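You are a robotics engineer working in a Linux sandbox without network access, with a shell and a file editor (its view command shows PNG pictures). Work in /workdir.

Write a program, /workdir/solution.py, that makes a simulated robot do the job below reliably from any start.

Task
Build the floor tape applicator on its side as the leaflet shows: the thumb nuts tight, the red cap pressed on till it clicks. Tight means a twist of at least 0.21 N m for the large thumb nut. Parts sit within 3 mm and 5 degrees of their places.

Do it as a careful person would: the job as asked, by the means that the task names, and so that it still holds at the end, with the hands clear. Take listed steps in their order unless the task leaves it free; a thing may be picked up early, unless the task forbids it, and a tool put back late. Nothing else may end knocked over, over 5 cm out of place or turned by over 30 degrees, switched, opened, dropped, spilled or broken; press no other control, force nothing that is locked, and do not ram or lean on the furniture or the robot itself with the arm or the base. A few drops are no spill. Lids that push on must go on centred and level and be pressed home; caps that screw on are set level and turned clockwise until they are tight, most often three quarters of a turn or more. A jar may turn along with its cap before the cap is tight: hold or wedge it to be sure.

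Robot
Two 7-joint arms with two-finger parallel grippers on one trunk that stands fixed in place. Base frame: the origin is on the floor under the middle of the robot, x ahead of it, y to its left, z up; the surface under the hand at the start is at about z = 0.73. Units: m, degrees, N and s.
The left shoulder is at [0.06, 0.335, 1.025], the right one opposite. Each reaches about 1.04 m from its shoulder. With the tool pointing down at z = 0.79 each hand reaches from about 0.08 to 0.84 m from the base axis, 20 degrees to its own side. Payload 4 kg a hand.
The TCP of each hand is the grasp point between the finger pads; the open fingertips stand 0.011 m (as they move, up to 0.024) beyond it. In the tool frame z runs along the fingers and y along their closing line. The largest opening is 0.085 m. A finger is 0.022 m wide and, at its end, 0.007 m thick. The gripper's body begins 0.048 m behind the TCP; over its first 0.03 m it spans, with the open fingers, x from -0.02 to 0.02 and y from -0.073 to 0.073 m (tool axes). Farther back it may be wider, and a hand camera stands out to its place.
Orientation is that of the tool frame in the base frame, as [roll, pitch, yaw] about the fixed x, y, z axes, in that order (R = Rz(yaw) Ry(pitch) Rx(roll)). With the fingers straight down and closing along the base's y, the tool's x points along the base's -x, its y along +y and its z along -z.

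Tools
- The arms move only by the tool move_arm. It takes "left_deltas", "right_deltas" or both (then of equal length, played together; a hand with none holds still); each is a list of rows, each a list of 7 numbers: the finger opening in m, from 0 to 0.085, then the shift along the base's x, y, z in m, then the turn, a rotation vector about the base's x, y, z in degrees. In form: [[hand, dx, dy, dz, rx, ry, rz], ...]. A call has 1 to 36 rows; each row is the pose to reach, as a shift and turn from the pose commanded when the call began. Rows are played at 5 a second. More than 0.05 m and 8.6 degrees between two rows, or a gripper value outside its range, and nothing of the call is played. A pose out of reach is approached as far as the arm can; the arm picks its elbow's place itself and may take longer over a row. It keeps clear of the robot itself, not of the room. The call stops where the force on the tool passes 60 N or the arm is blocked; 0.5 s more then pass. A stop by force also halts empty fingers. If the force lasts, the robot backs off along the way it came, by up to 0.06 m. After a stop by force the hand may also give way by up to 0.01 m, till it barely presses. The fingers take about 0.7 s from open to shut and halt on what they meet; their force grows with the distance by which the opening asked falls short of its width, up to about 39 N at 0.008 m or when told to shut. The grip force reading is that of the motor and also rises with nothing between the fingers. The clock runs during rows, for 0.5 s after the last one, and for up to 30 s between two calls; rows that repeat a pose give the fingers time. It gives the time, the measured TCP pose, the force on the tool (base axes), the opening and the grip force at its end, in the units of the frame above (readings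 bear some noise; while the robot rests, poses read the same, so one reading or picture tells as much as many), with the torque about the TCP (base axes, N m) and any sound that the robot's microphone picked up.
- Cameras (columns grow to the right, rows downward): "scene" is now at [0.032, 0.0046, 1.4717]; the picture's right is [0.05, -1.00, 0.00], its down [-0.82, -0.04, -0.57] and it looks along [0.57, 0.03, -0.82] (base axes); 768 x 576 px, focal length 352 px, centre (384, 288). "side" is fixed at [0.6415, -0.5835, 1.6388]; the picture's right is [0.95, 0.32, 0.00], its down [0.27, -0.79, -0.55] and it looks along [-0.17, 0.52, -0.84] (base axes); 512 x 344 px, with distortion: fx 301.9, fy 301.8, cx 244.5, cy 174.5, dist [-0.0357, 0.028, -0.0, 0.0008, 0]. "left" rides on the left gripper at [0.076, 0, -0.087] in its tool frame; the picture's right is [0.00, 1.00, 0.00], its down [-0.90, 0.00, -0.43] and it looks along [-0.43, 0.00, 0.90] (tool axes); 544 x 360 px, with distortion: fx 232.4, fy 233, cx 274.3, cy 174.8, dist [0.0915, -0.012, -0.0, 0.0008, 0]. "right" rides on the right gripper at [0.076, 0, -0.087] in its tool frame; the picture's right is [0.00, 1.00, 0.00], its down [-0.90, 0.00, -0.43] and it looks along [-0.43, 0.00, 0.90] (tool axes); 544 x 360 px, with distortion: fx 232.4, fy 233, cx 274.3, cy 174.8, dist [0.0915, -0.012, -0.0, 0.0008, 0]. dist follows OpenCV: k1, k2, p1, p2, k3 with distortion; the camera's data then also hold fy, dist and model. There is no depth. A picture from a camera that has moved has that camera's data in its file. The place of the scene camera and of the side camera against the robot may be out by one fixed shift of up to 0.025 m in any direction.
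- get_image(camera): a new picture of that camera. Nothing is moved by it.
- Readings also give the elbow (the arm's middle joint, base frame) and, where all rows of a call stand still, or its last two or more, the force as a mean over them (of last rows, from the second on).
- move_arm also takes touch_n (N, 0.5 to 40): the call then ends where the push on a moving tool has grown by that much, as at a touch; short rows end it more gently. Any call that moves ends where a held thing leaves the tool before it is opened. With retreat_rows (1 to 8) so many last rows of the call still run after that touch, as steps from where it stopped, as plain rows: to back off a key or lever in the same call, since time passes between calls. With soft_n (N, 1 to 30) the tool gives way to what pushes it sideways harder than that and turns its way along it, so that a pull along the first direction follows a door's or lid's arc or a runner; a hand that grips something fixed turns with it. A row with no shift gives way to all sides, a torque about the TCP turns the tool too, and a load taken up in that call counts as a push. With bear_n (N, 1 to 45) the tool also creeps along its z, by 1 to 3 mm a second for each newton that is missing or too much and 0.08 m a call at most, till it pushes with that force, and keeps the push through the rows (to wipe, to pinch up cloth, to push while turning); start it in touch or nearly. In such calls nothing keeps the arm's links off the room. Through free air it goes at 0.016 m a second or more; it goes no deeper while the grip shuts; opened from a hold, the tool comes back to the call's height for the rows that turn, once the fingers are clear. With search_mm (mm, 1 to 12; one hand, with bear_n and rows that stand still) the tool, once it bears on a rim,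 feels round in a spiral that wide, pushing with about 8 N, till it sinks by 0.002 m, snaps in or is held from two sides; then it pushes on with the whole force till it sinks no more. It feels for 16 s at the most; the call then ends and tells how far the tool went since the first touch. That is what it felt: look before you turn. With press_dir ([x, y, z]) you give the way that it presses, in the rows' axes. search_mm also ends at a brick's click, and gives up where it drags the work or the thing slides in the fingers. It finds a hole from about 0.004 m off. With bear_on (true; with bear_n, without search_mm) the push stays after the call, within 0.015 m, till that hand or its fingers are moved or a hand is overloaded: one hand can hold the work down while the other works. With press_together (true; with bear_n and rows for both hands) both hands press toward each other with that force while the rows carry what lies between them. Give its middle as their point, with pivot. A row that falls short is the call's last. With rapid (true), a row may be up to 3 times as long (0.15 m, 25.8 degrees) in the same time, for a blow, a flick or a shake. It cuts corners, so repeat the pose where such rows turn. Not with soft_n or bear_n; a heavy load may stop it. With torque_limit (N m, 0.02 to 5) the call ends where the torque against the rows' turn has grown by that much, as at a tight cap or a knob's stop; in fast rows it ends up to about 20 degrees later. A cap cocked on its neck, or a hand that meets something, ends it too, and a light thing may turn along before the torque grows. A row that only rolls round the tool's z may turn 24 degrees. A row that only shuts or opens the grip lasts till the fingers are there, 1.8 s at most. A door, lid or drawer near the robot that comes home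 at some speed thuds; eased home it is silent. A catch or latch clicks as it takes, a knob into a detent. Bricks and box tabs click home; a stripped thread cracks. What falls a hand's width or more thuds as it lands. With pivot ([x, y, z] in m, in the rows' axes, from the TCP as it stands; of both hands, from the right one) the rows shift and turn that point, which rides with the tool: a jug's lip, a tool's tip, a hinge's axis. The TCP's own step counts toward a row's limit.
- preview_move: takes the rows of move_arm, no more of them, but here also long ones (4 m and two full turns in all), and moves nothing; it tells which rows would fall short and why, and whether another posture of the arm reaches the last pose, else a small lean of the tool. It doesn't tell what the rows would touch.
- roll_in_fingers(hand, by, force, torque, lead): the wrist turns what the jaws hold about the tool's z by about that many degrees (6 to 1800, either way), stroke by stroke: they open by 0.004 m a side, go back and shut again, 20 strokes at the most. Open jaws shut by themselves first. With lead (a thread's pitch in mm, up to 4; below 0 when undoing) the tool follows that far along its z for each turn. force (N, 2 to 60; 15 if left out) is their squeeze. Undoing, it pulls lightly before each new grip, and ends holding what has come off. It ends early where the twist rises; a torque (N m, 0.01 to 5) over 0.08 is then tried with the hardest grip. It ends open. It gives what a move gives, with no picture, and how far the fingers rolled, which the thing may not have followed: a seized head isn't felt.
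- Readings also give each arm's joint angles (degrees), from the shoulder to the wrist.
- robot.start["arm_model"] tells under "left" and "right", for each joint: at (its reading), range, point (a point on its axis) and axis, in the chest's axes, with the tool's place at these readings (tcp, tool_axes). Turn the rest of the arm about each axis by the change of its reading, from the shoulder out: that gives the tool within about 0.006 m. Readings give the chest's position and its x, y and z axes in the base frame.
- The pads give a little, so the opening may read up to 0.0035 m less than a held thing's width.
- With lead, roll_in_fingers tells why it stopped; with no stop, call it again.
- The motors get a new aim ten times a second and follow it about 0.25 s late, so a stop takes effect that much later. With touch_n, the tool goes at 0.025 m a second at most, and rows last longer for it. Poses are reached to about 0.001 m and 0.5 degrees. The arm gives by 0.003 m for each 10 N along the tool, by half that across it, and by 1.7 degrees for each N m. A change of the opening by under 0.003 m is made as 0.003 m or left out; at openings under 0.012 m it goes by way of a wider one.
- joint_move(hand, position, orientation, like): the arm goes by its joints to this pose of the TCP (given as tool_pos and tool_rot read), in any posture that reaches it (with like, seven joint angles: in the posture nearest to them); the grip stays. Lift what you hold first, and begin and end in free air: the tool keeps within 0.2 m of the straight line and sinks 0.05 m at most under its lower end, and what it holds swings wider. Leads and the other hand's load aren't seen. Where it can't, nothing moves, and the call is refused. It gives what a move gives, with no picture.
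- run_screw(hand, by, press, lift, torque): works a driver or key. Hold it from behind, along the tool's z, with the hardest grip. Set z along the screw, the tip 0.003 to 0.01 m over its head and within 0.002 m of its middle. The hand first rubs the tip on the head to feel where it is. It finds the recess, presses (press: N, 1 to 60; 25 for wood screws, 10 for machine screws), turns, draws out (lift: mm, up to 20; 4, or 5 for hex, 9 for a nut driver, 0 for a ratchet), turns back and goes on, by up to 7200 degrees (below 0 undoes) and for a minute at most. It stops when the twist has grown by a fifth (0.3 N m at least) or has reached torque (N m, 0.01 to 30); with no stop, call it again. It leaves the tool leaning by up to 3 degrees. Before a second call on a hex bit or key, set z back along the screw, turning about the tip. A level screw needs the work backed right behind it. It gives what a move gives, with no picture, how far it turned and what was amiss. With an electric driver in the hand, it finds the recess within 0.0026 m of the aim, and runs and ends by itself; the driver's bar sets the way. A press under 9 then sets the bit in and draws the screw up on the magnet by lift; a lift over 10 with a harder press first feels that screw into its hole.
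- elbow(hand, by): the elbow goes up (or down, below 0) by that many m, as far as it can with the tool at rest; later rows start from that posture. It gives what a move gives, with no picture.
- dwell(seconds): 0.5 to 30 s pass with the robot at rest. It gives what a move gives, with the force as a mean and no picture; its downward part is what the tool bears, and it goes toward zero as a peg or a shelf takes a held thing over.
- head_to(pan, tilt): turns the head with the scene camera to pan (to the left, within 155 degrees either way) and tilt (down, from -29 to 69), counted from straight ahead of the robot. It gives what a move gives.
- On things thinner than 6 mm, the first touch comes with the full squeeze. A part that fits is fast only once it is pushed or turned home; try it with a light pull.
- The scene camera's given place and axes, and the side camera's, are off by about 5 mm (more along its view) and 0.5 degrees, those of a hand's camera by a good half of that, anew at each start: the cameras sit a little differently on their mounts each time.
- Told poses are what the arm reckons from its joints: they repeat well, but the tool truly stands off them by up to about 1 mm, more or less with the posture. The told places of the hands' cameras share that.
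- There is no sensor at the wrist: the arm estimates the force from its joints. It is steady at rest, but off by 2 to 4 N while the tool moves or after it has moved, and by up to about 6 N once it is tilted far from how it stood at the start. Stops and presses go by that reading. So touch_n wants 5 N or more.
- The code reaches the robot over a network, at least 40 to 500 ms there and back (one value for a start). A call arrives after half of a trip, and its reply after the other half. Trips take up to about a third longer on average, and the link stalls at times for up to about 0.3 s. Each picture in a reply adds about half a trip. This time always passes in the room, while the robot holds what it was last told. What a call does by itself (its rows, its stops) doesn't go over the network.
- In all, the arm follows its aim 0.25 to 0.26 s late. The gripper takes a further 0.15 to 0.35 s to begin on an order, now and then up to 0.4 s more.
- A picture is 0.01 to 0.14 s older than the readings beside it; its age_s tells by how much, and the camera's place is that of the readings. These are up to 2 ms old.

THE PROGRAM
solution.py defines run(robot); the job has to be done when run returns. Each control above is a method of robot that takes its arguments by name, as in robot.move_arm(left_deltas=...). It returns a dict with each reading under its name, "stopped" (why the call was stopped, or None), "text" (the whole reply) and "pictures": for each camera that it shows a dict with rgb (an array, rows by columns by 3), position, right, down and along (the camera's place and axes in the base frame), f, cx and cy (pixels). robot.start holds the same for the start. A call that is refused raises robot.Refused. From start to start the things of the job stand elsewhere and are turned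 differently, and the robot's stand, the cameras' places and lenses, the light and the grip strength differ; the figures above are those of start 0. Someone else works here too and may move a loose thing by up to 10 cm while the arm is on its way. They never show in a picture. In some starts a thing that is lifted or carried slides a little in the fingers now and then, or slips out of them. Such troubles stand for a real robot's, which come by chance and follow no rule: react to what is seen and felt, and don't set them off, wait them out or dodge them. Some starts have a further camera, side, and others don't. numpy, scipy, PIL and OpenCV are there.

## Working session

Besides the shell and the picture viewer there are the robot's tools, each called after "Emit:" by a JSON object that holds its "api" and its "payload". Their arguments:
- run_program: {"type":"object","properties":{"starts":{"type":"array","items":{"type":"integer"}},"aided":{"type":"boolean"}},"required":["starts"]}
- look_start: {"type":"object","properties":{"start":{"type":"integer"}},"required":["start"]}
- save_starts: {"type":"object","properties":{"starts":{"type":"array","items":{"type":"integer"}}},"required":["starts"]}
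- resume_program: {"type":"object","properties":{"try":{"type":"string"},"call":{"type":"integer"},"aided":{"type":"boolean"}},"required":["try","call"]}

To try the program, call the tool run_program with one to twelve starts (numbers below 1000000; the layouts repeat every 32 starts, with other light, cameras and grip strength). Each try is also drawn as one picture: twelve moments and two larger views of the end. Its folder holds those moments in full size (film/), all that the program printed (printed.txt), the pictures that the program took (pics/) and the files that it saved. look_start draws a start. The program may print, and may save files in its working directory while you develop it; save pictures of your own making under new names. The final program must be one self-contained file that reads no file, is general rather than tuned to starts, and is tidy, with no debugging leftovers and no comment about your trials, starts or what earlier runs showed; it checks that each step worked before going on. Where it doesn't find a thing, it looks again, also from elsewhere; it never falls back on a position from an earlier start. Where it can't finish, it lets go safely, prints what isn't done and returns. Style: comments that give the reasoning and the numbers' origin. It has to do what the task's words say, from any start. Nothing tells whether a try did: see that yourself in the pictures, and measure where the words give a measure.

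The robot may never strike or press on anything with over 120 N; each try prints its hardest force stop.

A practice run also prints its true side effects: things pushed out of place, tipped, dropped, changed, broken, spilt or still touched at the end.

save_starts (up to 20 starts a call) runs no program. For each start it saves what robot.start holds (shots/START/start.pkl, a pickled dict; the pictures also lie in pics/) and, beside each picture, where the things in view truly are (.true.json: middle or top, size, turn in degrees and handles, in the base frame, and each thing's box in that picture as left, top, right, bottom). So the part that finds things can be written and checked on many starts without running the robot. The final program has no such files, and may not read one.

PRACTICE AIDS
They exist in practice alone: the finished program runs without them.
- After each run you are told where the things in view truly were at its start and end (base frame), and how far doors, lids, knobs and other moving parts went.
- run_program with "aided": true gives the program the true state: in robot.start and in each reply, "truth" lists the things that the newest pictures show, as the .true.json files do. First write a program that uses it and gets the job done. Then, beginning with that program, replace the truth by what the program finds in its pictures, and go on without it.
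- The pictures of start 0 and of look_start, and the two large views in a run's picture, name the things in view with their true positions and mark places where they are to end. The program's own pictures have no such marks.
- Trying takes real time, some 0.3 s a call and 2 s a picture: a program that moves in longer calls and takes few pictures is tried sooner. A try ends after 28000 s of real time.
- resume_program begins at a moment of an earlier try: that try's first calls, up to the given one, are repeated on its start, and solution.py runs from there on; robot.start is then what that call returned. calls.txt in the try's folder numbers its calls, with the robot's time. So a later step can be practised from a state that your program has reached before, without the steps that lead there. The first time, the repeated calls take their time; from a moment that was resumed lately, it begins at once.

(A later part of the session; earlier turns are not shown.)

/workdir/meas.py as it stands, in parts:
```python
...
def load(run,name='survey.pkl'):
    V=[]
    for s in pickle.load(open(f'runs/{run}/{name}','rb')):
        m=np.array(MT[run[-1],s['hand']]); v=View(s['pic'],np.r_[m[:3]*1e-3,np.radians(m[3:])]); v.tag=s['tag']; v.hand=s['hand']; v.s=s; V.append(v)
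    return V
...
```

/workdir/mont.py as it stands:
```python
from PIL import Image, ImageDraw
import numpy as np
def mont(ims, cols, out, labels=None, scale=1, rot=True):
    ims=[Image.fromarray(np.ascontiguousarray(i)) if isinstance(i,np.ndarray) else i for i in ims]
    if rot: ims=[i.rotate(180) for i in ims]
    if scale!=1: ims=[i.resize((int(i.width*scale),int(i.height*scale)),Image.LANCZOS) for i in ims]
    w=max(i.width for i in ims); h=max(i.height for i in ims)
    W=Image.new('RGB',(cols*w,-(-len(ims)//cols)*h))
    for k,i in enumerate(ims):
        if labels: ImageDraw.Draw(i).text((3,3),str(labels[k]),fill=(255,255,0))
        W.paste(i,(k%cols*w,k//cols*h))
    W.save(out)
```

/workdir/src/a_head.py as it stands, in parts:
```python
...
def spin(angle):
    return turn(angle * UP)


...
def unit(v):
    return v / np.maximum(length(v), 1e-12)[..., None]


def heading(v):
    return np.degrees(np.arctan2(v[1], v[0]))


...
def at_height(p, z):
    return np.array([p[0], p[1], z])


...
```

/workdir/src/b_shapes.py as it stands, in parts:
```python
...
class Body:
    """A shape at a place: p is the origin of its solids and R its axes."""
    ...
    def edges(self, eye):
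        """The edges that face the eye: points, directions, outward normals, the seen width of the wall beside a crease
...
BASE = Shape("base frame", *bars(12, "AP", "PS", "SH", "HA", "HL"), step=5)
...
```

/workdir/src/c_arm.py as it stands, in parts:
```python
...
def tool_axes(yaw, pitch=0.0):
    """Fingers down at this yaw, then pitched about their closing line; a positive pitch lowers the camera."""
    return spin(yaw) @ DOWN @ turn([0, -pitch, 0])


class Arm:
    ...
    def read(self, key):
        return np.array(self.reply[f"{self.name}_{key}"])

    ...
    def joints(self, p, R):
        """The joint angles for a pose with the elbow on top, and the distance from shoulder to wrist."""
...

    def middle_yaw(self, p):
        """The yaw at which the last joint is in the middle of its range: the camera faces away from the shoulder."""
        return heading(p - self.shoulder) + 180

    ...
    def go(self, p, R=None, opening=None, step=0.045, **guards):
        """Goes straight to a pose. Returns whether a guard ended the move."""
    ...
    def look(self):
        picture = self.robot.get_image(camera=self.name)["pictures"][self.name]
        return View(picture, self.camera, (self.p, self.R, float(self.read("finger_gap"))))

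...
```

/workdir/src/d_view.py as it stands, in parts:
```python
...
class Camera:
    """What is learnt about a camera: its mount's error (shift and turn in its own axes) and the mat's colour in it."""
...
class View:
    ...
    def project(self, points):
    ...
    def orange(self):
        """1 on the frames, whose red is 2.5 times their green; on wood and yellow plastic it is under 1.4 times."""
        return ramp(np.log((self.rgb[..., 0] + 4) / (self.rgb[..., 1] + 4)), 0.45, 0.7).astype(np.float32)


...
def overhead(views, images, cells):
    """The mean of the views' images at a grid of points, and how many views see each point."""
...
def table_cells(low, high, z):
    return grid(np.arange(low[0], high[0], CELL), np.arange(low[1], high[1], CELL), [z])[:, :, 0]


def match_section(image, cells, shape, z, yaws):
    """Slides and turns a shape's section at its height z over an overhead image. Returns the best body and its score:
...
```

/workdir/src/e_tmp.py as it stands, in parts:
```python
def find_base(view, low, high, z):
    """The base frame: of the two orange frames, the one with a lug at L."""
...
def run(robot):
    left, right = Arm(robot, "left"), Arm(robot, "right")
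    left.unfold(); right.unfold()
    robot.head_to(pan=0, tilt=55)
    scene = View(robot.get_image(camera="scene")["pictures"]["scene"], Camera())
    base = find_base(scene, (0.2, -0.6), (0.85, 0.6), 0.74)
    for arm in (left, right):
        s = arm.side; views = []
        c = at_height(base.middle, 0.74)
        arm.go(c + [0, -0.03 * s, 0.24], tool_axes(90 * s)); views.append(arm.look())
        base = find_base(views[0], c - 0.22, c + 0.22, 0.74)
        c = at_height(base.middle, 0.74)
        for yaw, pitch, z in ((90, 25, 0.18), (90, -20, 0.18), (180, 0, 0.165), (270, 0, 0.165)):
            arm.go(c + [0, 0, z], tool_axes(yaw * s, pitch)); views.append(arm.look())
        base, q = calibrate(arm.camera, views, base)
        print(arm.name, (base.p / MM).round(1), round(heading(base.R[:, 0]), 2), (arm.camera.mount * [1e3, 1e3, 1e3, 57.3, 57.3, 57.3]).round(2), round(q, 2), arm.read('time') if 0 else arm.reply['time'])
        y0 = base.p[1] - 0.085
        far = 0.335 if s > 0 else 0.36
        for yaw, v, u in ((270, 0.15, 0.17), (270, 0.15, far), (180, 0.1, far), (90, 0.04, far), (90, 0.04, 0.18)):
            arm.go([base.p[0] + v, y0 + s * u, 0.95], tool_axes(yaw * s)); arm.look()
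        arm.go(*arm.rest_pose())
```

View /workdir/v/a.png

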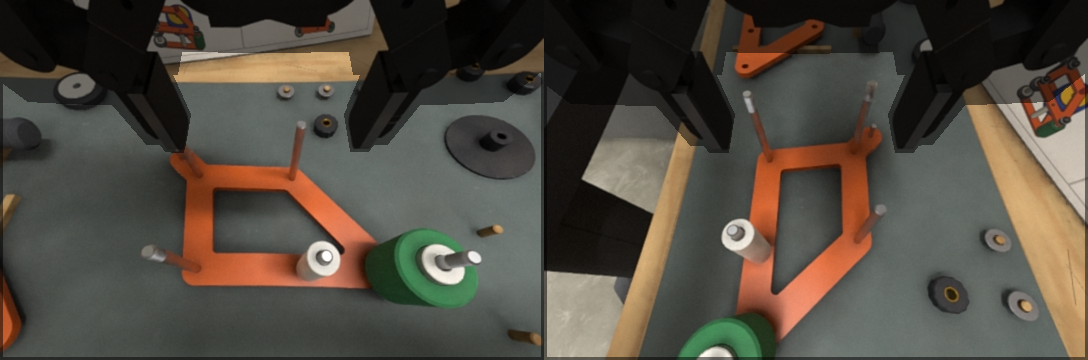

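Emit:
{"api": "run_program", "payload": {"starts": [2,6,9,14,3,5,8,10,1,4,7,11], "aided": true}}

```text
start 2: the program crashed; ended at 52 s after 30 calls; force stops 0; side effects: none; picture: runs/011_start2/film.png
truly, at the start (base frame, m): applicator wheel middle [0.603, 0.32, 0.748], turned -90.0 degrees; applicator wheel middle [0.603, 0.23, 0.748], turned -90.0 degrees; axle spacer middle [0.598, -0.028, 0.761], turned 68.0 degrees; pressure roller middle [0.377, -0.253, 0.777], turned -50.0 degrees; guide roller middle [0.367, -0.333, 0.777], turned 51.0 degrees; spool disc middle [0.528, -0.33, 0.75], turned -90.0 degrees; blue court tape roll middle [0.351, -0.513, 0.765], turned 114.0 degrees; spool hub middle [0.528, -0.455, 0.765], turned -90.0 degrees; applicator handle middle [0.523, 0.264, 0.777], turned -90.0 degrees; side frame middle [0.396, 0.245, 0.752], turned -90.0 degrees; steel washer middle [0.618, -0.095, 0.749], turned -90.0 degrees; steel washer middle [0.618, -0.15, 0.749], turned -90.0 degrees; steel washer middle [0.618, -0.205, 0.749], turned -90.0 degrees; large thumb nut middle [0.559, -0.16, 0.747], turned 1.0 degrees; large thumb nut middle [0.618, -0.338, 0.747], turned -90.0 degrees; large thumb nut middle [0.644, -0.462, 0.747], turned -137.0 degrees
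truly, at the end (base frame, m): applicator wheel middle [0.603, 0.32, 0.748], turned -90.0 degrees; applicator wheel middle [0.603, 0.23, 0.748], turned -90.0 degrees; axle spacer middle [0.598, -0.028, 0.761], turned 68.0 degrees; pressure roller middle [0.377, -0.253, 0.777], turned -50.0 degrees; guide roller middle [0.367, -0.333, 0.777], turned 51.0 degrees; spool disc middle [0.528, -0.33, 0.75], turned -90.0 degrees; blue court tape roll middle [0.351, -0.513, 0.765], turned 114.0 degrees; spool hub middle [0.528, -0.455, 0.765], turned -90.0 degrees; applicator handle middle [0.523, 0.264, 0.777], turned -90.0 degrees; side frame middle [0.396, 0.245, 0.752], turned -90.0 degrees; steel washer middle [0.618, -0.095, 0.749], turned -90.0 degrees; steel washer middle [0.618, -0.15, 0.749], turned -90.0 degrees; steel washer middle [0.618, -0.205, 0.749], turned -90.0 degrees; large thumb nut middle [0.559, -0.16, 0.747], turned 1.0 degrees; large thumb nut middle [0.618, -0.338, 0.747], turned -90.0 degrees; large thumb nut middle [0.644, -0.462, 0.747], turned -137.0 degrees
left [388.1   0.4 740.3] -90.09 [-1.3  2.3  1.2 -0.2 -0.2 -0. ] 0.92 32.5
Traceback (most recent call last):
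  File "solution.py", line 661, in run
    try: _run(_Robot(robot))
         ~~~~^^^^^^^^^^^^^^^
  File "solution.py", line 621, in run
    c = at_height(base.middle, 0.74)
                  ^^^^^^^^^^^
AttributeError: 'NoneType' object has no attribute 'middle'

start 6: the program crashed; ended at 48 s after 30 calls; force stops 0; side effects: none; picture: runs/011_start6/film.png
truly, at the start (base frame, m): applicator wheel middle [0.703, 0.37, 0.748], turned -90.0 degrees; applicator wheel middle [0.739, 0.27, 0.748], turned -162.0 degrees; axle spacer middle [0.772, 0.203, 0.738], turned -88.0 degrees; pressure roller middle [0.532, -0.186, 0.777], turned 92.0 degrees; guide roller middle [0.434, -0.135, 0.777], turned -150.0 degrees; spool disc middle [0.628, -0.28, 0.75], turned -90.0 degrees; blue court tape roll middle [0.474, -0.308, 0.765], turned -42.0 degrees; spool hub middle [0.628, -0.405, 0.765], turned -90.0 degrees; applicator handle middle [0.623, 0.313, 0.777], turned -90.0 degrees; side frame middle [0.496, 0.295, 0.752], turned -90.0 degrees; steel washer middle [0.718, -0.045, 0.749], turned -90.0 degrees; steel washer middle [0.718, -0.1, 0.749], turned -90.0 degrees; steel washer middle [0.718, -0.155, 0.749], turned -90.0 degrees; large thumb nut middle [0.726, -0.201, 0.747], turned 13.0 degrees; large thumb nut middle [0.718, -0.288, 0.747], turned -90.0 degrees; large thumb nut middle [0.755, -0.349, 0.744], turned 164.0 degrees
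truly, at the end (base frame, m): applicator wheel middle [0.703, 0.37, 0.748], turned -90.0 degrees; applicator wheel middle [0.739, 0.27, 0.748], turned -162.0 degrees; axle spacer middle [0.772, 0.203, 0.738], turned -88.0 degrees; pressure roller middle [0.532, -0.186, 0.777], turned 92.0 degrees; guide roller middle [0.434, -0.135, 0.777], turned -150.0 degrees; spool disc middle [0.628, -0.28, 0.75], turned -90.0 degrees; blue court tape roll middle [0.474, -0.308, 0.765], turned -42.0 degrees; spool hub middle [0.628, -0.405, 0.765], turned -90.0 degrees; applicator handle middle [0.623, 0.313, 0.777], turned -90.0 degrees; side frame middle [0.496, 0.295, 0.752], turned -90.0 degrees; steel washer middle [0.718, -0.045, 0.749], turned -90.0 degrees; steel washer middle [0.718, -0.1, 0.749], turned -90.0 degrees; steel washer middle [0.718, -0.155, 0.749], turned -90.0 degrees; large thumb nut middle [0.726, -0.201, 0.747], turned 13.0 degrees; large thumb nut middle [0.718, -0.288, 0.747], turned -90.0 degrees; large thumb nut middle [0.755, -0.349, 0.744], turned 164.0 degrees
left [488.7  50.6 740.3] -90.11 [-3.7  0.9  5.9  0.2 -0.1 -0.1] 0.9 27.9
Traceback (most recent call last):
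  File "solution.py", line 661, in run
    try: _run(_Robot(robot))
         ~~~~^^^^^^^^^^^^^^^
  File "solution.py", line 621, in run
    c = at_height(base.middle, 0.74)
                  ^^^^^^^^^^^
AttributeError: 'NoneType' object has no attribute 'middle'

start 9: the program crashed; ended at 46 s after 30 calls; force stops 0; side effects: none; picture: runs/011_start9/film.png
truly, at the start (base frame, m): applicator wheel middle [0.603, 0.37, 0.748], turned -90.0 degrees; applicator wheel middle [0.642, 0.275, 0.748], turned -92.0 degrees; axle spacer middle [0.642, 0.162, 0.761], turned 21.0 degrees; pressure roller middle [0.434, -0.195, 0.777], turned -179.0 degrees; guide roller middle [0.363, -0.292, 0.777], turned 139.0 degrees; spool disc middle [0.528, -0.28, 0.75], turned -90.0 degrees; blue court tape roll middle [0.352, -0.467, 0.765], turned 116.0 degrees; spool hub middle [0.528, -0.405, 0.765], turned -90.0 degrees; applicator handle middle [0.523, 0.314, 0.777], turned -90.0 degrees; side frame middle [0.396, 0.295, 0.752], turned -90.0 degrees; steel washer middle [0.618, -0.045, 0.749], turned -90.0 degrees; steel washer middle [0.618, -0.1, 0.749], turned -90.0 degrees; steel washer middle [0.618, -0.155, 0.749], turned -90.0 degrees; large thumb nut middle [0.571, -0.125, 0.747], turned 134.0 degrees; large thumb nut middle [0.618, -0.288, 0.747], turned -90.0 degrees; large thumb nut middle [0.604, -0.429, 0.747], turned 100.0 degrees
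truly, at the end (base frame, m): applicator wheel middle [0.603, 0.37, 0.748], turned -90.0 degrees; applicator wheel middle [0.642, 0.275, 0.748], turned -92.0 degrees; axle spacer middle [0.642, 0.162, 0.761], turned 21.0 degrees; pressure roller middle [0.434, -0.195, 0.777], turned -179.0 degrees; guide roller middle [0.363, -0.292, 0.777], turned 139.0 degrees; spool disc middle [0.528, -0.28, 0.75], turned -90.0 degrees; blue court tape roll middle [0.352, -0.467, 0.765], turned 116.0 degrees; spool hub middle [0.528, -0.405, 0.765], turned -90.0 degrees; applicator handle middle [0.523, 0.314, 0.777], turned -90.0 degrees; side frame middle [0.396, 0.295, 0.752], turned -90.0 degrees; steel washer middle [0.618, -0.045, 0.749], turned -90.0 degrees; steel washer middle [0.618, -0.1, 0.749], turned -90.0 degrees; steel washer middle [0.618, -0.155, 0.749], turned -90.0 degrees; large thumb nut middle [0.571, -0.125, 0.747], turned 134.0 degrees; large thumb nut middle [0.618, -0.288, 0.747], turned -90.0 degrees; large thumb nut middle [0.604, -0.429, 0.747], turned 100.0 degrees
left [388.4  49.3 738.5] -89.84 [-1.3 -0.4  5.3 -0.1 -0.2  0. ] 0.91 28.2
Traceback (most recent call last):
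  File "solution.py", line 661, in run
    try: _run(_Robot(robot))
         ~~~~^^^^^^^^^^^^^^^
  File "solution.py", line 621, in run
    c = at_height(base.middle, 0.74)
                  ^^^^^^^^^^^
AttributeError: 'NoneType' object has no attribute 'middle'

start 14: the program crashed; ended at 54 s after 30 calls; force stops 0; side effects: none; picture: runs/011_start14/film.png
truly, at the start (base frame, m): applicator wheel middle [0.674, 0.127, 0.748], turned -92.0 degrees; applicator wheel middle [0.711, 0.286, 0.745], turned -170.0 degrees; axle spacer middle [0.669, 0.04, 0.761], turned 170.0 degrees; pressure roller middle [0.484, -0.19, 0.777], turned -99.0 degrees; guide roller middle [0.381, -0.145, 0.777], turned 2.0 degrees; spool disc middle [0.578, -0.28, 0.75], turned -90.0 degrees; blue court tape roll middle [0.382, -0.413, 0.765], turned -22.0 degrees; spool hub middle [0.564, -0.393, 0.765], turned 85.0 degrees; applicator handle middle [0.553, 0.4, 0.764], turned -96.0 degrees; side frame middle [0.446, 0.295, 0.752], turned -90.0 degrees; steel washer middle [0.668, -0.045, 0.749], turned -90.0 degrees; steel washer middle [0.668, -0.1, 0.749], turned -90.0 degrees; steel washer middle [0.668, -0.155, 0.749], turned -90.0 degrees; large thumb nut middle [0.614, -0.162, 0.747], turned -168.0 degrees; large thumb nut middle [0.668, -0.288, 0.747], turned -90.0 degrees; large thumb nut middle [0.667, -0.375, 0.747], turned -177.0 degrees
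truly, at the end (base frame, m): applicator wheel middle [0.674, 0.127, 0.748], turned -92.0 degrees; applicator wheel middle [0.711, 0.286, 0.745], turned -170.0 degrees; axle spacer middle [0.669, 0.04, 0.761], turned 170.0 degrees; pressure roller middle [0.484, -0.19, 0.777], turned -99.0 degrees; guide roller middle [0.381, -0.145, 0.777], turned 2.0 degrees; spool disc middle [0.578, -0.28, 0.75], turned -90.0 degrees; blue court tape roll middle [0.382, -0.413, 0.765], turned -22.0 degrees; spool hub middle [0.564, -0.393, 0.765], turned 85.0 degrees; applicator handle middle [0.553, 0.4, 0.764], turned -96.0 degrees; side frame middle [0.446, 0.295, 0.752], turned -90.0 degrees; steel washer middle [0.668, -0.045, 0.749], turned -90.0 degrees; steel washer middle [0.668, -0.1, 0.749], turned -90.0 degrees; large thumb nut middle [0.614, -0.162, 0.747], turned -168.0 degrees; large thumb nut middle [0.668, -0.288, 0.747], turned -90.0 degrees; large thumb nut middle [0.667, -0.375, 0.747], turned -177.0 degrees; spool cap middle [0.668, -0.415, 0.749], turned -90.0 degrees
left [437.9  50.2 739.9] -90.05 [ 0.1 -0.5  3.6 -0.4 -0.2 -0.1] 0.91 36.2
Traceback (most recent call last):
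  File "solution.py", line 661, in run
    try: _run(_Robot(robot))
         ~~~~^^^^^^^^^^^^^^^
  File "solution.py", line 621, in run
    c = at_height(base.middle, 0.74)
                  ^^^^^^^^^^^
AttributeError: 'NoneType' object has no attribute 'middle'

start 3: the program crashed; ended at 20 s after 9 calls; force stops 0; side effects: none; picture: runs/011_start3/film.png
truly, at the start (base frame, m): applicator wheel middle [0.763, 0.321, 0.745], turned 114.0 degrees; applicator wheel middle [0.754, 0.205, 0.747], turned 15.0 degrees; axle spacer middle [0.734, 0.148, 0.761], turned -177.0 degrees; pressure roller middle [0.505, -0.308, 0.777], turned -163.0 degrees; guide roller middle [0.441, -0.157, 0.777], turned -55.0 degrees; spool disc middle [0.628, -0.33, 0.75], turned -90.0 degrees; blue court tape roll middle [0.48, -0.501, 0.765], turned -8.0 degrees; spool hub middle [0.628, -0.455, 0.765], turned -90.0 degrees; applicator handle middle [0.623, 0.264, 0.777], turned -90.0 degrees; side frame middle [0.496, 0.245, 0.752], turned -90.0 degrees; steel washer middle [0.718, -0.095, 0.749], turned -90.0 degrees; steel washer middle [0.718, -0.15, 0.749], turned -90.0 degrees; steel washer middle [0.718, -0.205, 0.749], turned -90.0 degrees; large thumb nut middle [0.73, 0.036, 0.747], turned -150.0 degrees; large thumb nut middle [0.718, -0.338, 0.747], turned -90.0 degrees; large thumb nut middle [0.718, -0.401, 0.747], turned -90.0 degrees
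truly, at the end (base frame, m): applicator wheel middle [0.763, 0.321, 0.745], turned 114.0 degrees; applicator wheel middle [0.754, 0.205, 0.747], turned 15.0 degrees; axle spacer middle [0.734, 0.148, 0.761], turned -177.0 degrees; pressure roller middle [0.505, -0.308, 0.777], turned -163.0 degrees; guide roller middle [0.441, -0.157, 0.777], turned -55.0 degrees; spool disc middle [0.628, -0.33, 0.75], turned -90.0 degrees; blue court tape roll middle [0.48, -0.501, 0.765], turned -8.0 degrees; spool hub middle [0.628, -0.455, 0.765], turned -90.0 degrees; applicator handle middle [0.623, 0.264, 0.777], turned -90.0 degrees; side frame middle [0.496, 0.245, 0.752], turned -90.0 degrees; steel washer middle [0.718, -0.095, 0.749], turned -90.0 degrees; steel washer middle [0.718, -0.15, 0.749], turned -90.0 degrees; steel washer middle [0.718, -0.205, 0.749], turned -90.0 degrees; large thumb nut middle [0.73, 0.036, 0.747], turned -150.0 degrees; large thumb nut middle [0.718, -0.338, 0.747], turned -90.0 degrees; large thumb nut middle [0.718, -0.401, 0.747], turned -90.0 degrees
Traceback (most recent call last):
  File "solution.py", line 661, in run
    try: _run(_Robot(robot))
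         ~~~~^^^^^^^^^^^^^^^
  File "solution.py", line 623, in run
    arm.go(c + [0, 0, z], tool_axes(yaw * s, pitch)); views.append(arm.look())
    ~~~~~~^^^^^^^^^^^^^^^^^^^^^^^^^^^^^^^^^^^^^^^^^^
  File "solution.py", line 370, in go
    if self.send([rows[i] for i in piece], **guards):
       ~~~~~~~~~^^^^^^^^^^^^^^^^^^^^^^^^^^^^^^^^^^^^
  File "solution.py", line 345, in send
    raise Trouble(f"the {self.name} arm fell short by {off / MM:.0f} mm and {askew:.0f} degrees")
<run_path>.Trouble: the left arm fell short by 17 mm and 6 degrees

start 5: the program crashed; ended at 47 s after 30 calls; force stops 0; side effects: none; picture: runs/011_start5/film.png
truly, at the start (base frame, m): applicator wheel middle [0.703, 0.37, 0.748], turned -90.0 degrees; applicator wheel middle [0.774, 0.284, 0.743], turned -126.0 degrees; axle spacer middle [0.706, 0.193, 0.761], turned -78.0 degrees; pressure roller middle [0.459, -0.196, 0.777], turned -169.0 degrees; guide roller middle [0.522, -0.175, 0.777], turned -13.0 degrees; spool disc middle [0.628, -0.28, 0.75], turned -90.0 degrees; blue court tape roll middle [0.448, -0.429, 0.765], turned 57.0 degrees; spool hub middle [0.623, -0.429, 0.765], turned 127.0 degrees; applicator handle middle [0.623, 0.314, 0.777], turned -90.0 degrees; side frame middle [0.496, 0.295, 0.752], turned -90.0 degrees; steel washer middle [0.718, -0.045, 0.749], turned -90.0 degrees; steel washer middle [0.718, -0.155, 0.749], turned -90.0 degrees; large thumb nut middle [0.778, -0.336, 0.737], turned 47.0 degrees; large thumb nut middle [0.392, -0.289, 0.747], turned 169.0 degrees; large thumb nut middle [0.718, -0.289, 0.747], turned 80.0 degrees; spool cap middle [0.712, -0.396, 0.749], turned 12.0 degrees
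truly, at the end (base frame, m): applicator wheel middle [0.703, 0.37, 0.748], turned -90.0 degrees; applicator wheel middle [0.774, 0.284, 0.743], turned -126.0 degrees; axle spacer middle [0.706, 0.193, 0.761], turned -78.0 degrees; pressure roller middle [0.459, -0.196, 0.777], turned -169.0 degrees; guide roller middle [0.522, -0.175, 0.777], turned -13.0 degrees; spool disc middle [0.628, -0.28, 0.75], turned -90.0 degrees; blue court tape roll middle [0.448, -0.429, 0.765], turned 57.0 degrees; spool hub middle [0.623, -0.429, 0.765], turned 127.0 degrees; applicator handle middle [0.623, 0.314, 0.777], turned -90.0 degrees; side frame middle [0.496, 0.295, 0.752], turned -90.0 degrees; steel washer middle [0.718, -0.045, 0.749], turned -90.0 degrees; steel washer middle [0.718, -0.1, 0.749], turned -90.0 degrees; steel washer middle [0.718, -0.155, 0.749], turned -90.0 degrees; large thumb nut middle [0.778, -0.336, 0.737], turned 47.0 degrees; large thumb nut middle [0.392, -0.289, 0.747], turned 169.0 degrees; large thumb nut middle [0.718, -0.289, 0.747], turned 80.0 degrees
left [487.9  50.2 740.4] -89.94 [ 1.2  0.9  2.7 -0.   0.1 -0.2] 0.91 29.1
Traceback (most recent call last):
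  File "solution.py", line 661, in run
    try: _run(_Robot(robot))
         ~~~~^^^^^^^^^^^^^^^
  File "solution.py", line 621, in run
    c = at_height(base.middle, 0.74)
                  ^^^^^^^^^^^
AttributeError: 'NoneType' object has no attribute 'middle'

start 8: the program crashed; ended at 16 s after 7 calls; force stops 0; side effects: none; picture: runs/011_start8/film.png
truly, at the start (base frame, m): applicator wheel middle [0.753, 0.32, 0.748], turned -90.0 degrees; applicator wheel middle [0.792, 0.221, 0.748], turned -72.0 degrees; axle spacer middle [0.741, 0.013, 0.761], turned -171.0 degrees; pressure roller middle [0.541, -0.252, 0.777], turned -167.0 degrees; guide roller middle [0.519, -0.32, 0.777], turned -46.0 degrees; spool disc middle [0.678, -0.33, 0.75], turned -90.0 degrees; blue court tape roll middle [0.502, -0.441, 0.765], turned -42.0 degrees; spool hub middle [0.678, -0.455, 0.765], turned -90.0 degrees; applicator handle middle [0.673, 0.264, 0.777], turned -90.0 degrees; side frame middle [0.546, 0.245, 0.752], turned -90.0 degrees; steel washer middle [0.768, -0.095, 0.749], turned -90.0 degrees; steel washer middle [0.768, -0.15, 0.749], turned -90.0 degrees; steel washer middle [0.768, -0.205, 0.749], turned -90.0 degrees; large thumb nut middle [0.736, -0.051, 0.747], turned 168.0 degrees; large thumb nut middle [0.767, -0.318, 0.747], turned -45.0 degrees; large thumb nut middle [0.768, -0.401, 0.747], turned -90.0 degrees
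truly, at the end (base frame, m): applicator wheel middle [0.753, 0.32, 0.748], turned -90.0 degrees; applicator wheel middle [0.792, 0.221, 0.748], turned -72.0 degrees; axle spacer middle [0.741, 0.013, 0.761], turned -171.0 degrees; pressure roller middle [0.541, -0.252, 0.777], turned -167.0 degrees; guide roller middle [0.519, -0.32, 0.777], turned -46.0 degrees; spool disc middle [0.678, -0.33, 0.75], turned -90.0 degrees; blue court tape roll middle [0.502, -0.441, 0.765], turned -42.0 degrees; spool hub middle [0.678, -0.455, 0.765], turned -90.0 degrees; applicator handle middle [0.673, 0.264, 0.777], turned -90.0 degrees; side frame middle [0.546, 0.245, 0.752], turned -90.0 degrees; steel washer middle [0.768, -0.095, 0.749], turned -90.0 degrees; steel washer middle [0.768, -0.15, 0.749], turned -90.0 degrees; steel washer middle [0.768, -0.205, 0.749], turned -90.0 degrees; large thumb nut middle [0.736, -0.051, 0.747], turned 168.0 degrees; large thumb nut middle [0.767, -0.318, 0.747], turned -45.0 degrees; large thumb nut middle [0.768, -0.401, 0.747], turned -90.0 degrees
Traceback (most recent call last):
  File "solution.py", line 661, in run
    try: _run(_Robot(robot))
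         ~~~~^^^^^^^^^^^^^^^
  File "solution.py", line 619, in run
    arm.go(c + [0, -0.03 * s, 0.24], tool_axes(90 * s)); views.append(arm.look())
    ~~~~~~^^^^^^^^^^^^^^^^^^^^^^^^^^^^^^^^^^^^^^^^^^^^^
  File "solution.py", line 370, in go
    if self.send([rows[i] for i in piece], **guards):
       ~~~~~~~~~^^^^^^^^^^^^^^^^^^^^^^^^^^^^^^^^^^^^
  File "solution.py", line 345, in send
    raise Trouble(f"the {self.name} arm fell short by {off / MM:.0f} mm and {askew:.0f} degrees")
<run_path>.Trouble: the left arm fell short by 11 mm and 0 degrees

start 10: the program crashed; ended at 71 s after 30 calls; force stops 0; side effects: none; picture: runs/011_start10/film.png
truly, at the start (base frame, m): applicator wheel middle [0.715, 0.325, 0.744], turned 128.0 degrees; applicator wheel middle [0.726, 0.208, 0.743], turned 77.0 degrees; axle spacer middle [0.651, 0.013, 0.761], turned -109.0 degrees; pressure roller middle [0.436, -0.285, 0.777], turned 7.0 degrees; guide roller middle [0.525, -0.23, 0.777], turned -80.0 degrees; spool disc middle [0.578, -0.33, 0.75], turned -90.0 degrees; blue court tape roll middle [0.414, -0.398, 0.765], turned -92.0 degrees; spool hub middle [0.556, -0.442, 0.765], turned 13.0 degrees; applicator handle middle [0.573, 0.263, 0.777], turned -90.0 degrees; side frame middle [0.446, 0.245, 0.752], turned -90.0 degrees; steel washer middle [0.668, -0.095, 0.749], turned -90.0 degrees; steel washer middle [0.668, -0.15, 0.749], turned -90.0 degrees; steel washer middle [0.668, -0.205, 0.749], turned -90.0 degrees; large thumb nut middle [0.675, -0.046, 0.747], turned 23.0 degrees; large thumb nut middle [0.668, -0.338, 0.747], turned -90.0 degrees; large thumb nut middle [0.709, -0.382, 0.743], turned 171.0 degrees
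truly, at the end (base frame, m): applicator wheel middle [0.715, 0.325, 0.744], turned 128.0 degrees; applicator wheel middle [0.726, 0.208, 0.743], turned 77.0 degrees; axle spacer middle [0.651, 0.013, 0.761], turned -109.0 degrees; pressure roller middle [0.436, -0.285, 0.777], turned 7.0 degrees; guide roller middle [0.525, -0.23, 0.777], turned -80.0 degrees; spool disc middle [0.578, -0.33, 0.75], turned -90.0 degrees; blue court tape roll middle [0.414, -0.398, 0.765], turned -92.0 degrees; spool hub middle [0.556, -0.442, 0.765], turned 13.0 degrees; applicator handle middle [0.573, 0.263, 0.777], turned -90.0 degrees; side frame middle [0.446, 0.245, 0.752], turned -90.0 degrees; steel washer middle [0.668, -0.095, 0.749], turned -90.0 degrees; steel washer middle [0.668, -0.15, 0.749], turned -90.0 degrees; steel washer middle [0.668, -0.205, 0.749], turned -90.0 degrees; large thumb nut middle [0.675, -0.046, 0.747], turned 23.0 degrees; large thumb nut middle [0.668, -0.338, 0.747], turned -90.0 degrees; large thumb nut middle [0.709, -0.382, 0.743], turned 171.0 degrees
left [438.   -0.3 740.4] -90.03 [ 1.3 -2.6 -2.5 -0.4  0.1 -0.1] 0.9 44.8
Traceback (most recent call last):
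  File "solution.py", line 661, in run
    try: _run(_Robot(robot))
         ~~~~^^^^^^^^^^^^^^^
  File "solution.py", line 621, in run
    c = at_height(base.middle, 0.74)
                  ^^^^^^^^^^^
AttributeError: 'NoneType' object has no attribute 'middle'

start 1: the program crashed; ended at 56 s after 30 calls; force stops 0; side effects: none; picture: runs/011_start1/film.png
truly, at the start (base frame, m): applicator wheel middle [0.685, 0.322, 0.748], turned 119.0 degrees; applicator wheel middle [0.653, 0.23, 0.748], turned -90.0 degrees; axle spacer middle [0.63, -0.031, 0.761], turned -165.0 degrees; pressure roller middle [0.452, -0.315, 0.777], turned -90.0 degrees; guide roller middle [0.382, -0.141, 0.777], turned -174.0 degrees; spool disc middle [0.578, -0.33, 0.75], turned -90.0 degrees; blue court tape roll middle [0.429, -0.49, 0.765], turned -19.0 degrees; spool hub middle [0.578, -0.455, 0.765], turned -90.0 degrees; applicator handle middle [0.573, 0.264, 0.777], turned -90.0 degrees; side frame middle [0.446, 0.245, 0.752], turned -90.0 degrees; steel washer middle [0.668, -0.095, 0.749], turned -90.0 degrees; steel washer middle [0.668, -0.15, 0.749], turned -90.0 degrees; steel washer middle [0.668, -0.205, 0.749], turned -90.0 degrees; large thumb nut middle [0.608, -0.075, 0.747], turned 143.0 degrees; large thumb nut middle [0.672, -0.307, 0.747], turned 91.0 degrees; large thumb nut middle [0.694, -0.381, 0.747], turned -178.0 degrees
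truly, at the end (base frame, m): applicator wheel middle [0.685, 0.322, 0.748], turned 119.0 degrees; applicator wheel middle [0.653, 0.23, 0.748], turned -90.0 degrees; axle spacer middle [0.63, -0.031, 0.761], turned -165.0 degrees; pressure roller middle [0.452, -0.315, 0.777], turned -90.0 degrees; guide roller middle [0.382, -0.141, 0.777], turned -174.0 degrees; spool disc middle [0.578, -0.33, 0.75], turned -90.0 degrees; blue court tape roll middle [0.429, -0.49, 0.765], turned -19.0 degrees; spool hub middle [0.578, -0.455, 0.765], turned -90.0 degrees; applicator handle middle [0.573, 0.264, 0.777], turned -90.0 degrees; side frame middle [0.446, 0.245, 0.752], turned -90.0 degrees; steel washer middle [0.668, -0.095, 0.749], turned -90.0 degrees; steel washer middle [0.668, -0.15, 0.749], turned -90.0 degrees; steel washer middle [0.668, -0.205, 0.749], turned -90.0 degrees; large thumb nut middle [0.608, -0.075, 0.747], turned 143.0 degrees; large thumb nut middle [0.672, -0.307, 0.747], turned 91.0 degrees; large thumb nut middle [0.694, -0.381, 0.747], turned -178.0 degrees
left [438.3   0.2 741.1] -90.0 [ 2.4  1.8 -2.6  0.1  0.1 -0. ] 0.91 32.8
Traceback (most recent call last):
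  File "solution.py", line 661, in run
    try: _run(_Robot(robot))
         ~~~~^^^^^^^^^^^^^^^
  File "solution.py", line 621, in run
    c = at_height(base.middle, 0.74)
                  ^^^^^^^^^^^
AttributeError: 'NoneType' object has no attribute 'middle'

start 4: the program crashed; ended at 58 s after 30 calls; force stops 0; side effects: none; picture: runs/011_start4/film.png
truly, at the start (base frame, m): applicator wheel middle [0.645, 0.096, 0.748], turned -3.0 degrees; applicator wheel middle [0.668, 0.289, 0.748], turned 5.0 degrees; axle spacer middle [0.684, 0.202, 0.761], turned -38.0 degrees; pressure roller middle [0.473, -0.235, 0.777], turned -90.0 degrees; guide roller middle [0.386, -0.18, 0.777], turned 105.0 degrees; spool disc middle [0.567, -0.284, 0.75], turned 85.0 degrees; blue court tape roll middle [0.391, -0.366, 0.765], turned -67.0 degrees; spool hub middle [0.578, -0.405, 0.765], turned -90.0 degrees; applicator handle middle [0.573, 0.314, 0.777], turned -90.0 degrees; side frame middle [0.446, 0.295, 0.752], turned -90.0 degrees; steel washer middle [0.668, -0.045, 0.749], turned -90.0 degrees; steel washer middle [0.668, -0.1, 0.749], turned -90.0 degrees; steel washer middle [0.668, -0.155, 0.749], turned -90.0 degrees; large thumb nut middle [0.684, -0.203, 0.747], turned -37.0 degrees; large thumb nut middle [0.653, -0.287, 0.747], turned -172.0 degrees; large thumb nut middle [0.668, -0.351, 0.747], turned -90.0 degrees
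truly, at the end (base frame, m): applicator wheel middle [0.645, 0.096, 0.748], turned -3.0 degrees; applicator wheel middle [0.668, 0.289, 0.748], turned 5.0 degrees; axle spacer middle [0.684, 0.202, 0.761], turned -38.0 degrees; pressure roller middle [0.473, -0.235, 0.777], turned -90.0 degrees; guide roller middle [0.386, -0.18, 0.777], turned 105.0 degrees; spool disc middle [0.567, -0.284, 0.75], turned 85.0 degrees; blue court tape roll middle [0.391, -0.366, 0.765], turned -67.0 degrees; spool hub middle [0.578, -0.405, 0.765], turned -90.0 degrees; applicator handle middle [0.573, 0.314, 0.777], turned -90.0 degrees; side frame middle [0.446, 0.295, 0.752], turned -90.0 degrees; steel washer middle [0.668, -0.045, 0.749], turned -90.0 degrees; steel washer middle [0.668, -0.1, 0.749], turned -90.0 degrees; steel washer middle [0.668, -0.155, 0.749], turned -90.0 degrees; large thumb nut middle [0.684, -0.203, 0.747], turned -37.0 degrees; large thumb nut middle [0.653, -0.287, 0.747], turned -172.0 degrees; large thumb nut middle [0.668, -0.351, 0.747], turned -90.0 degrees
left [438.6  49.5 740.7] -89.97 [-0.9 -5.   6.7 -0.2 -0.  -0.4] 0.9 34.5
Traceback (most recent call last):
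  File "solution.py", line 661, in run
    try: _run(_Robot(robot))
         ~~~~^^^^^^^^^^^^^^^
  File "solution.py", line 621, in run
    c = at_height(base.middle, 0.74)
                  ^^^^^^^^^^^
AttributeError: 'NoneType' object has no attribute 'middle'

start 7: the program crashed; ended at 50 s after 30 calls; force stops 0; side effects: none; picture: runs/011_start7/film.png
truly, at the start (base frame, m): applicator wheel middle [0.762, 0.416, 0.745], turned -127.0 degrees; applicator wheel middle [0.769, 0.301, 0.744], turned -175.0 degrees; axle spacer middle [0.684, 0.214, 0.761], turned -48.0 degrees; pressure roller middle [0.523, -0.185, 0.777], turned -90.0 degrees; guide roller middle [0.459, -0.178, 0.777], turned -23.0 degrees; spool disc middle [0.628, -0.23, 0.75], turned -90.0 degrees; blue court tape roll middle [0.476, -0.405, 0.765], turned -37.0 degrees; spool hub middle [0.628, -0.355, 0.765], turned -90.0 degrees; applicator handle middle [0.623, 0.364, 0.777], turned -90.0 degrees; side frame middle [0.496, 0.345, 0.752], turned -90.0 degrees; steel washer middle [0.718, 0.005, 0.749], turned -90.0 degrees; steel washer middle [0.718, -0.05, 0.749], turned -90.0 degrees; steel washer middle [0.718, -0.105, 0.749], turned -90.0 degrees; large thumb nut middle [0.659, -0.062, 0.747], turned 106.0 degrees; large thumb nut middle [0.718, -0.238, 0.747], turned -90.0 degrees; large thumb nut middle [0.718, -0.301, 0.747], turned -90.0 degrees
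truly, at the end (base frame, m): applicator wheel middle [0.762, 0.416, 0.745], turned -127.0 degrees; applicator wheel middle [0.769, 0.301, 0.744], turned -175.0 degrees; axle spacer middle [0.684, 0.214, 0.761], turned -48.0 degrees; pressure roller middle [0.523, -0.185, 0.777], turned -90.0 degrees; guide roller middle [0.459, -0.178, 0.777], turned -23.0 degrees; spool disc middle [0.628, -0.23, 0.75], turned -90.0 degrees; blue court tape roll middle [0.476, -0.405, 0.765], turned -37.0 degrees; spool hub middle [0.628, -0.355, 0.765], turned -90.0 degrees; applicator handle middle [0.623, 0.364, 0.777], turned -90.0 degrees; side frame middle [0.496, 0.345, 0.752], turned -90.0 degrees; steel washer middle [0.718, 0.005, 0.749], turned -90.0 degrees; steel washer middle [0.718, -0.05, 0.749], turned -90.0 degrees; steel washer middle [0.718, -0.105, 0.749], turned -90.0 degrees; large thumb nut middle [0.659, -0.062, 0.747], turned 106.0 degrees; large thumb nut middle [0.718, -0.238, 0.747], turned -90.0 degrees; large thumb nut middle [0.718, -0.301, 0.747], turned -90.0 degrees
left [489.  101.6 740.4] -90.08 [-0.7  1.1 -0.2 -0.1  0.2 -0.1] 0.91 29.0
Traceback (most recent call last):
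  File "solution.py", line 661, in run
    try: _run(_Robot(robot))
         ~~~~^^^^^^^^^^^^^^^
  File "solution.py", line 621, in run
    c = at_height(base.middle, 0.74)
                  ^^^^^^^^^^^
AttributeError: 'NoneType' object has no attribute 'middle'

start 11: the program ran to its end; ended at 73 s after 50 calls; force stops 0; side effects: none; picture: runs/011_start11/film.png
truly, at the start (base frame, m): applicator wheel middle [0.703, 0.37, 0.748], turned -90.0 degrees; applicator wheel middle [0.78, 0.282, 0.738], turned -67.0 degrees; axle spacer middle [0.746, 0.089, 0.761], turned -123.0 degrees; pressure roller middle [0.536, -0.203, 0.777], turned -4.0 degrees; guide roller middle [0.438, -0.123, 0.777], turned 117.0 degrees; spool disc middle [0.628, -0.28, 0.75], turned -90.0 degrees; blue court tape roll middle [0.451, -0.399, 0.765], turned 52.0 degrees; spool hub middle [0.627, -0.392, 0.765], turned 3.0 degrees; applicator handle middle [0.623, 0.314, 0.777], turned -90.0 degrees; side frame middle [0.496, 0.295, 0.752], turned -90.0 degrees; steel washer middle [0.718, -0.045, 0.749], turned -90.0 degrees; steel washer middle [0.718, -0.1, 0.749], turned -90.0 degrees; steel washer middle [0.718, -0.155, 0.749], turned -90.0 degrees; large thumb nut middle [0.772, -0.348, 0.737], turned -49.0 degrees; large thumb nut middle [0.718, -0.288, 0.747], turned -90.0 degrees; large thumb nut middle [0.718, -0.351, 0.747], turned -90.0 degrees
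truly, at the end (base frame, m): applicator wheel middle [0.703, 0.37, 0.748], turned -90.0 degrees; applicator wheel middle [0.78, 0.282, 0.738], turned -67.0 degrees; axle spacer middle [0.746, 0.089, 0.761], turned -123.0 degrees; pressure roller middle [0.536, -0.203, 0.777], turned -4.0 degrees; guide roller middle [0.438, -0.123, 0.777], turned 117.0 degrees; spool disc middle [0.628, -0.28, 0.75], turned -90.0 degrees; blue court tape roll middle [0.451, -0.399, 0.765], turned 52.0 degrees; spool hub middle [0.627, -0.392, 0.765], turned 3.0 degrees; applicator handle middle [0.623, 0.314, 0.777], turned -90.0 degrees; side frame middle [0.496, 0.295, 0.752], turned -90.0 degrees; steel washer middle [0.718, -0.045, 0.749], turned -90.0 degrees; steel washer middle [0.718, -0.1, 0.749], turned -90.0 degrees; steel washer middle [0.718, -0.155, 0.749], turned -90.0 degrees; large thumb nut middle [0.772, -0.348, 0.737], turned -49.0 degrees; large thumb nut middle [0.718, -0.288, 0.747], turned -90.0 degrees; large thumb nut middle [0.718, -0.351, 0.747], turned -90.0 degrees
left [488.7  50.  740.6] -90.11 [-2.6  1.9  0.  -0.3  0.2 -0. ] 0.9 27.4
right [488.5  49.9 740.4] -90.13 [-1.4 -3.1 -2.4  0.1 -0.2 -0.1] 0.92 58.0
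```

```bash
cd /workdir && cat > lib.py <<'E'
import pickle,time,glob,os
exec(''.join(open(f).read() for f in sorted(glob.glob('/workdir/src/[a-g]_*.py'))))
np.set_printoptions(precision=2,suppress=True,linewidth=200)
from mont import mont
def shots(run): return pickle.load(open(f'/workdir/runs/{run}/shots.pkl','rb'))
def mkview(d,cam=None):
    if cam is None: cam=Camera(); cam.mount=d.get('mount',np.zeros(6))
    v=View(d['pic'],cam,d.get('hand')); v.n=d['n']; return v
def draw(v,bodies,scale=1,box=None):
    im=cv2.resize(v.rgb.clip(0,255).astype(np.uint8),None,fx=scale,fy=scale,interpolation=cv2.INTER_CUBIC)
    for b in bodies:
        for u in (v.project(b.edges(v.p)[:,:3])+0.5)*scale-0.5:
            if 0<=u[0]<im.shape[1]-1 and 0<=u[1]<im.shape[0]-1: im[int(u[1]+.5),int(u[0]+.5)]=(0,255,255)
    if box is not None:
        c=(v.project(box[0])*scale).astype(int); h=box[1]; im=np.pad(im,((h,h),(h,h),(0,0))); c=np.clip(c,0,[im.shape[1]-2*h,im.shape[0]-2*h]); im=im[c[1]:c[1]+2*h,c[0]:c[0]+2*h]
    return im
E
python3 -c "
from lib import *
S=shots('011_start2'); v=mkview(S[-1]); b=Body(BASE,[0.3881,0.0004,0.7403],spin(-90.09)); v2=mkview(S[4]); cam=Camera(); cam.mount=S[8]['mount']; v2=mkview(S[4],cam)
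mont([draw(v,[],2,(b.middle,260)),draw(v2,[b],2,(b.middle,260))],2,'v/a.png')
"; sed -E 's/ +/ /g' runs/011_start10/log.txt | cut -c1-120 | head -30
```

```text
[1] t3.1 l join [ 299.8 379.7 1000.1] [180 0 -90] F [1. 0.8 0.5] Tz -0.02 g 85.1 0.2 J [ -2 102] Ey 0.33 
[2] t4.3 l move [ 300. 380.7 1000.3] [180 0 -90] F [0.4 1.3 1.2] Tz -0.03 g 85.1 0.1 J [ -2 102] Ey 0.33 
[3] t18.4 r join [ 300.5 -380.3 999.6] [-180 0 90] F [-0.3 -1.5 0.2] Tz -0.03 g 85.1 0.0 J [ 1 102] Ey -0.33 
[4] t19.6 r move [ 299.3 -380. 1000.6] [-180 0 90] F [ 0.7 -1.9 -0.8] Tz -0.01 g 85.1 0.0 J [ 1 102] Ey -0.33 
[5] t21.1 r head [ 299.3 -380.1 1000.6] [-180 0 90] F [ 0.6 -1.9 -0.7] Tz -0.01 g 85.1 0.2 J [ 1 102] Ey -0.33 {'pan': 0
[7] t27.6 l move [ 476.6 -104.6 979. ] [180 0 -90] F [0.2 0.7 0.7] Tz 0.08 g 85.1 0.1 J [-18 37] Ey 0.15 
[8] look left
[9] t31.1 l move [498.4 -75.6 920.1] [-180 25 -90] F [-0.5 -1.5 1.4] Tz 0.19 g 85.1 0.2 J [-9 40] Ey 0.05 
[10] look left
[11] t34.4 l move [498.4 -75.3 920.2] [-180 -20 -90] F [0.7 0.7 0.9] Tz -0.03 g 85.1 0.0 J [-28 50] Ey 0.25 
[12] look left
[13] t37.7 l move [498.2 -75.3 912.6] [173 -7 -44] F [0. 0.6 0. ] Tz -0.08 g 85.1 0.1 J [-11 4] Ey 0.18 
[14] t40.3 l move [499. -75.2 904.9] [180 0 0] F [ 0.2 -0.5 1.3] Tz -0.09 g 85.1 0.0 J [ 4 -41] Ey 0.12 
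[15] look left
[16] t44.8 l move [498.7 -75. 904.5] [180 0 90] F [-0.4 0.2 1.2] Tz 0.04 g 85.1 0.1 J [ 25 -121] Ey 0.08 
[17] look left
[18] t48.1 l move [587.8 85.2 950.6] [-180 0 90] F [-0.4 0. -0.1] Tz 0.04 g 85.1 0.1 J [ 25 -104] Ey 0.16 
[19] look left
[20] t51.0 l move [587.6 250.7 950.3] [180 0 90] F [ 0.8 0.4 -0.7] Tz 0.01 g 85.1 0.1 J [ 26 -86] Ey 0.24 
[21] look left
[22] t55.3 l move [538.3 250.3 949.8] [-180 0 0] F [-0.1 0.8 0.7] Tz 0.01 g 85.1 0.0 J [ 4 -7] Ey 0.29 
[23] look left
[24] t59.6 l move [477.7 250.2 949.6] [-180 0 -90] F [0.4 0.4 0.9] Tz 0.08 g 85.1 0.0 J [-16 73] Ey 0.34 
[25] look left
[26] t62.6 l move [478.3 94.5 949.9] [-180 0 -90] F [0.4 0.9 1. ] Tz 0.01 g 85.1 0.1 J [-18 52] Ey 0.27 
[27] look left
[28] t66.4 l move [300.2 380.2 999.5] [-180 0 -90] F [ 0.2 -0.8 1.7] Tz 0.05 g 85.1 0.1 J [ -4 103] Ey 0.32 
[29] t69.6 r move [496.6 -43.9 979.8] [180 0 90] F [-0.6 -1.9 -0.3] Tz -0.01 g 85.1 0.0 J [-16 50] Ey -0.24 
[30] look right
```

View /workdir/v/a.png

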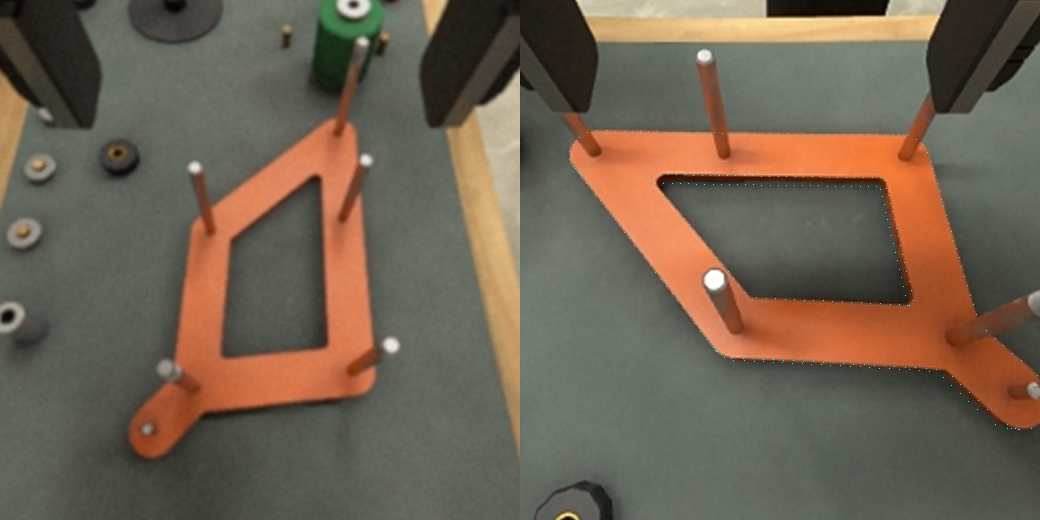

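```bash
cd /workdir && python3 - <<'E'
s=open('src/e_tmp.py').read()
s=s.replace("""        arm.go(c + [0, -0.03 * s, 0.24], tool_axes(90 * s)); views.append(arm.look())
        base = find_base(views[0], c - 0.22, c + 0.22, 0.74)
""","""        arm.go(*arm.within_reach(c + [0, -0.03 * s, 0.22], tool_axes(90 * s))); views.append(arm.look())
        cells = table_cells(c - 0.19, c + 0.19, 0.752)
        base = match_section(overhead(views, [views[0].orange()], cells)[0], cells, BASE, 0.0119, heading(base.R[:, 0]) + np.arange(-6, 7, 2))[0]
""")
s=s.replace("arm.go(c + [0, 0, z], tool_axes(yaw * s, pitch))","arm.go(*arm.within_reach(c + [0, 0, z], tool_axes(yaw * s, pitch)))")
s=s.replace("arm.go([base.p[0] + v, y0 + s * u, 0.95], tool_axes(yaw * s))","arm.go(*arm.within_reach(np.array([base.p[0] + v, y0 + s * u, 0.95]), tool_axes(yaw * s)))")
s=s.replace("(90, 25, 0.18), (90, -20, 0.18)","(90, 22, 0.18), (90, -20, 0.18)")
open('src/e_tmp.py','w').write(s)
s=open('src/c_arm.py').read()
s=s.replace('''    def middle_yaw(self, p):''','''    def within_reach(self, p, R):
        """The pose, drawn toward the shoulder as far as the arm's length asks."""
        while self.joints(p, R)[1] > 0.70:
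            p = p + 0.005 * unit(at_height(self.shoulder - p, 0))
        return p, R

    def middle_yaw(self, p):''')
open('src/c_arm.py','w').write(s)
s=open('src/d_view.py').read()
s=s.replace("0.45, 0.7)","0.35, 0.55)")
open('src/d_view.py','w').write(s)
E
cat src/a_head.py src/b_shapes.py src/c_arm.py src/d_view.py src/e_tmp.py dev.py > solution.py; grep -E "^\[[5-9]\]" runs/011_start3/log.txt runs/011_start8/log.txt | sed -E 's/ +/ /g' | cut -c1-200
```

```text
runs/011_start3/log.txt:[5] t10.5 r head [ 300.1 -379.8 999.3] [180 0 90] F [-2.5 1.5 -2.6] Tz 0.14 g 85.3 0.1 J [ 0 102] Ey -0.33 {'pan': 0, 'tilt': 55} 
runs/011_start3/log.txt:[7] t16.5 l move [ 530.2 -104.6 980.7] [180 0 -90] F [-0.4 -1. 0.1] Tz -0.01 g 85.3 0.1 J [-15 43] Ey 0.13 
runs/011_start3/log.txt:[8] look left
runs/011_start3/log.txt:[9] t19.6 l move [543.4 -82.6 934.4] [180 19 -90] F [0. 1.7 0.9] Tz -0.08 g 85.3 0.1 J [-6 49] Ey 0.04 
runs/011_start8/log.txt:[5] t10.1 r head [ 300. -379.6 1000. ] [-180 0 90] F [ 1. 0.3 -1.3] Tz -0.1 g 85.1 0.0 J [ 0 102] Ey -0.33 {'pan': 0, 'tilt': 55} 
runs/011_start8/log.txt:[7] t16.2 l move [ 590.4 -105.6 979.7] [-180 0 -90] F [1.5 1.2 1.1] Tz 0.11 g 85.1 0.1 J [-12 50] Ey 0.09 
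```

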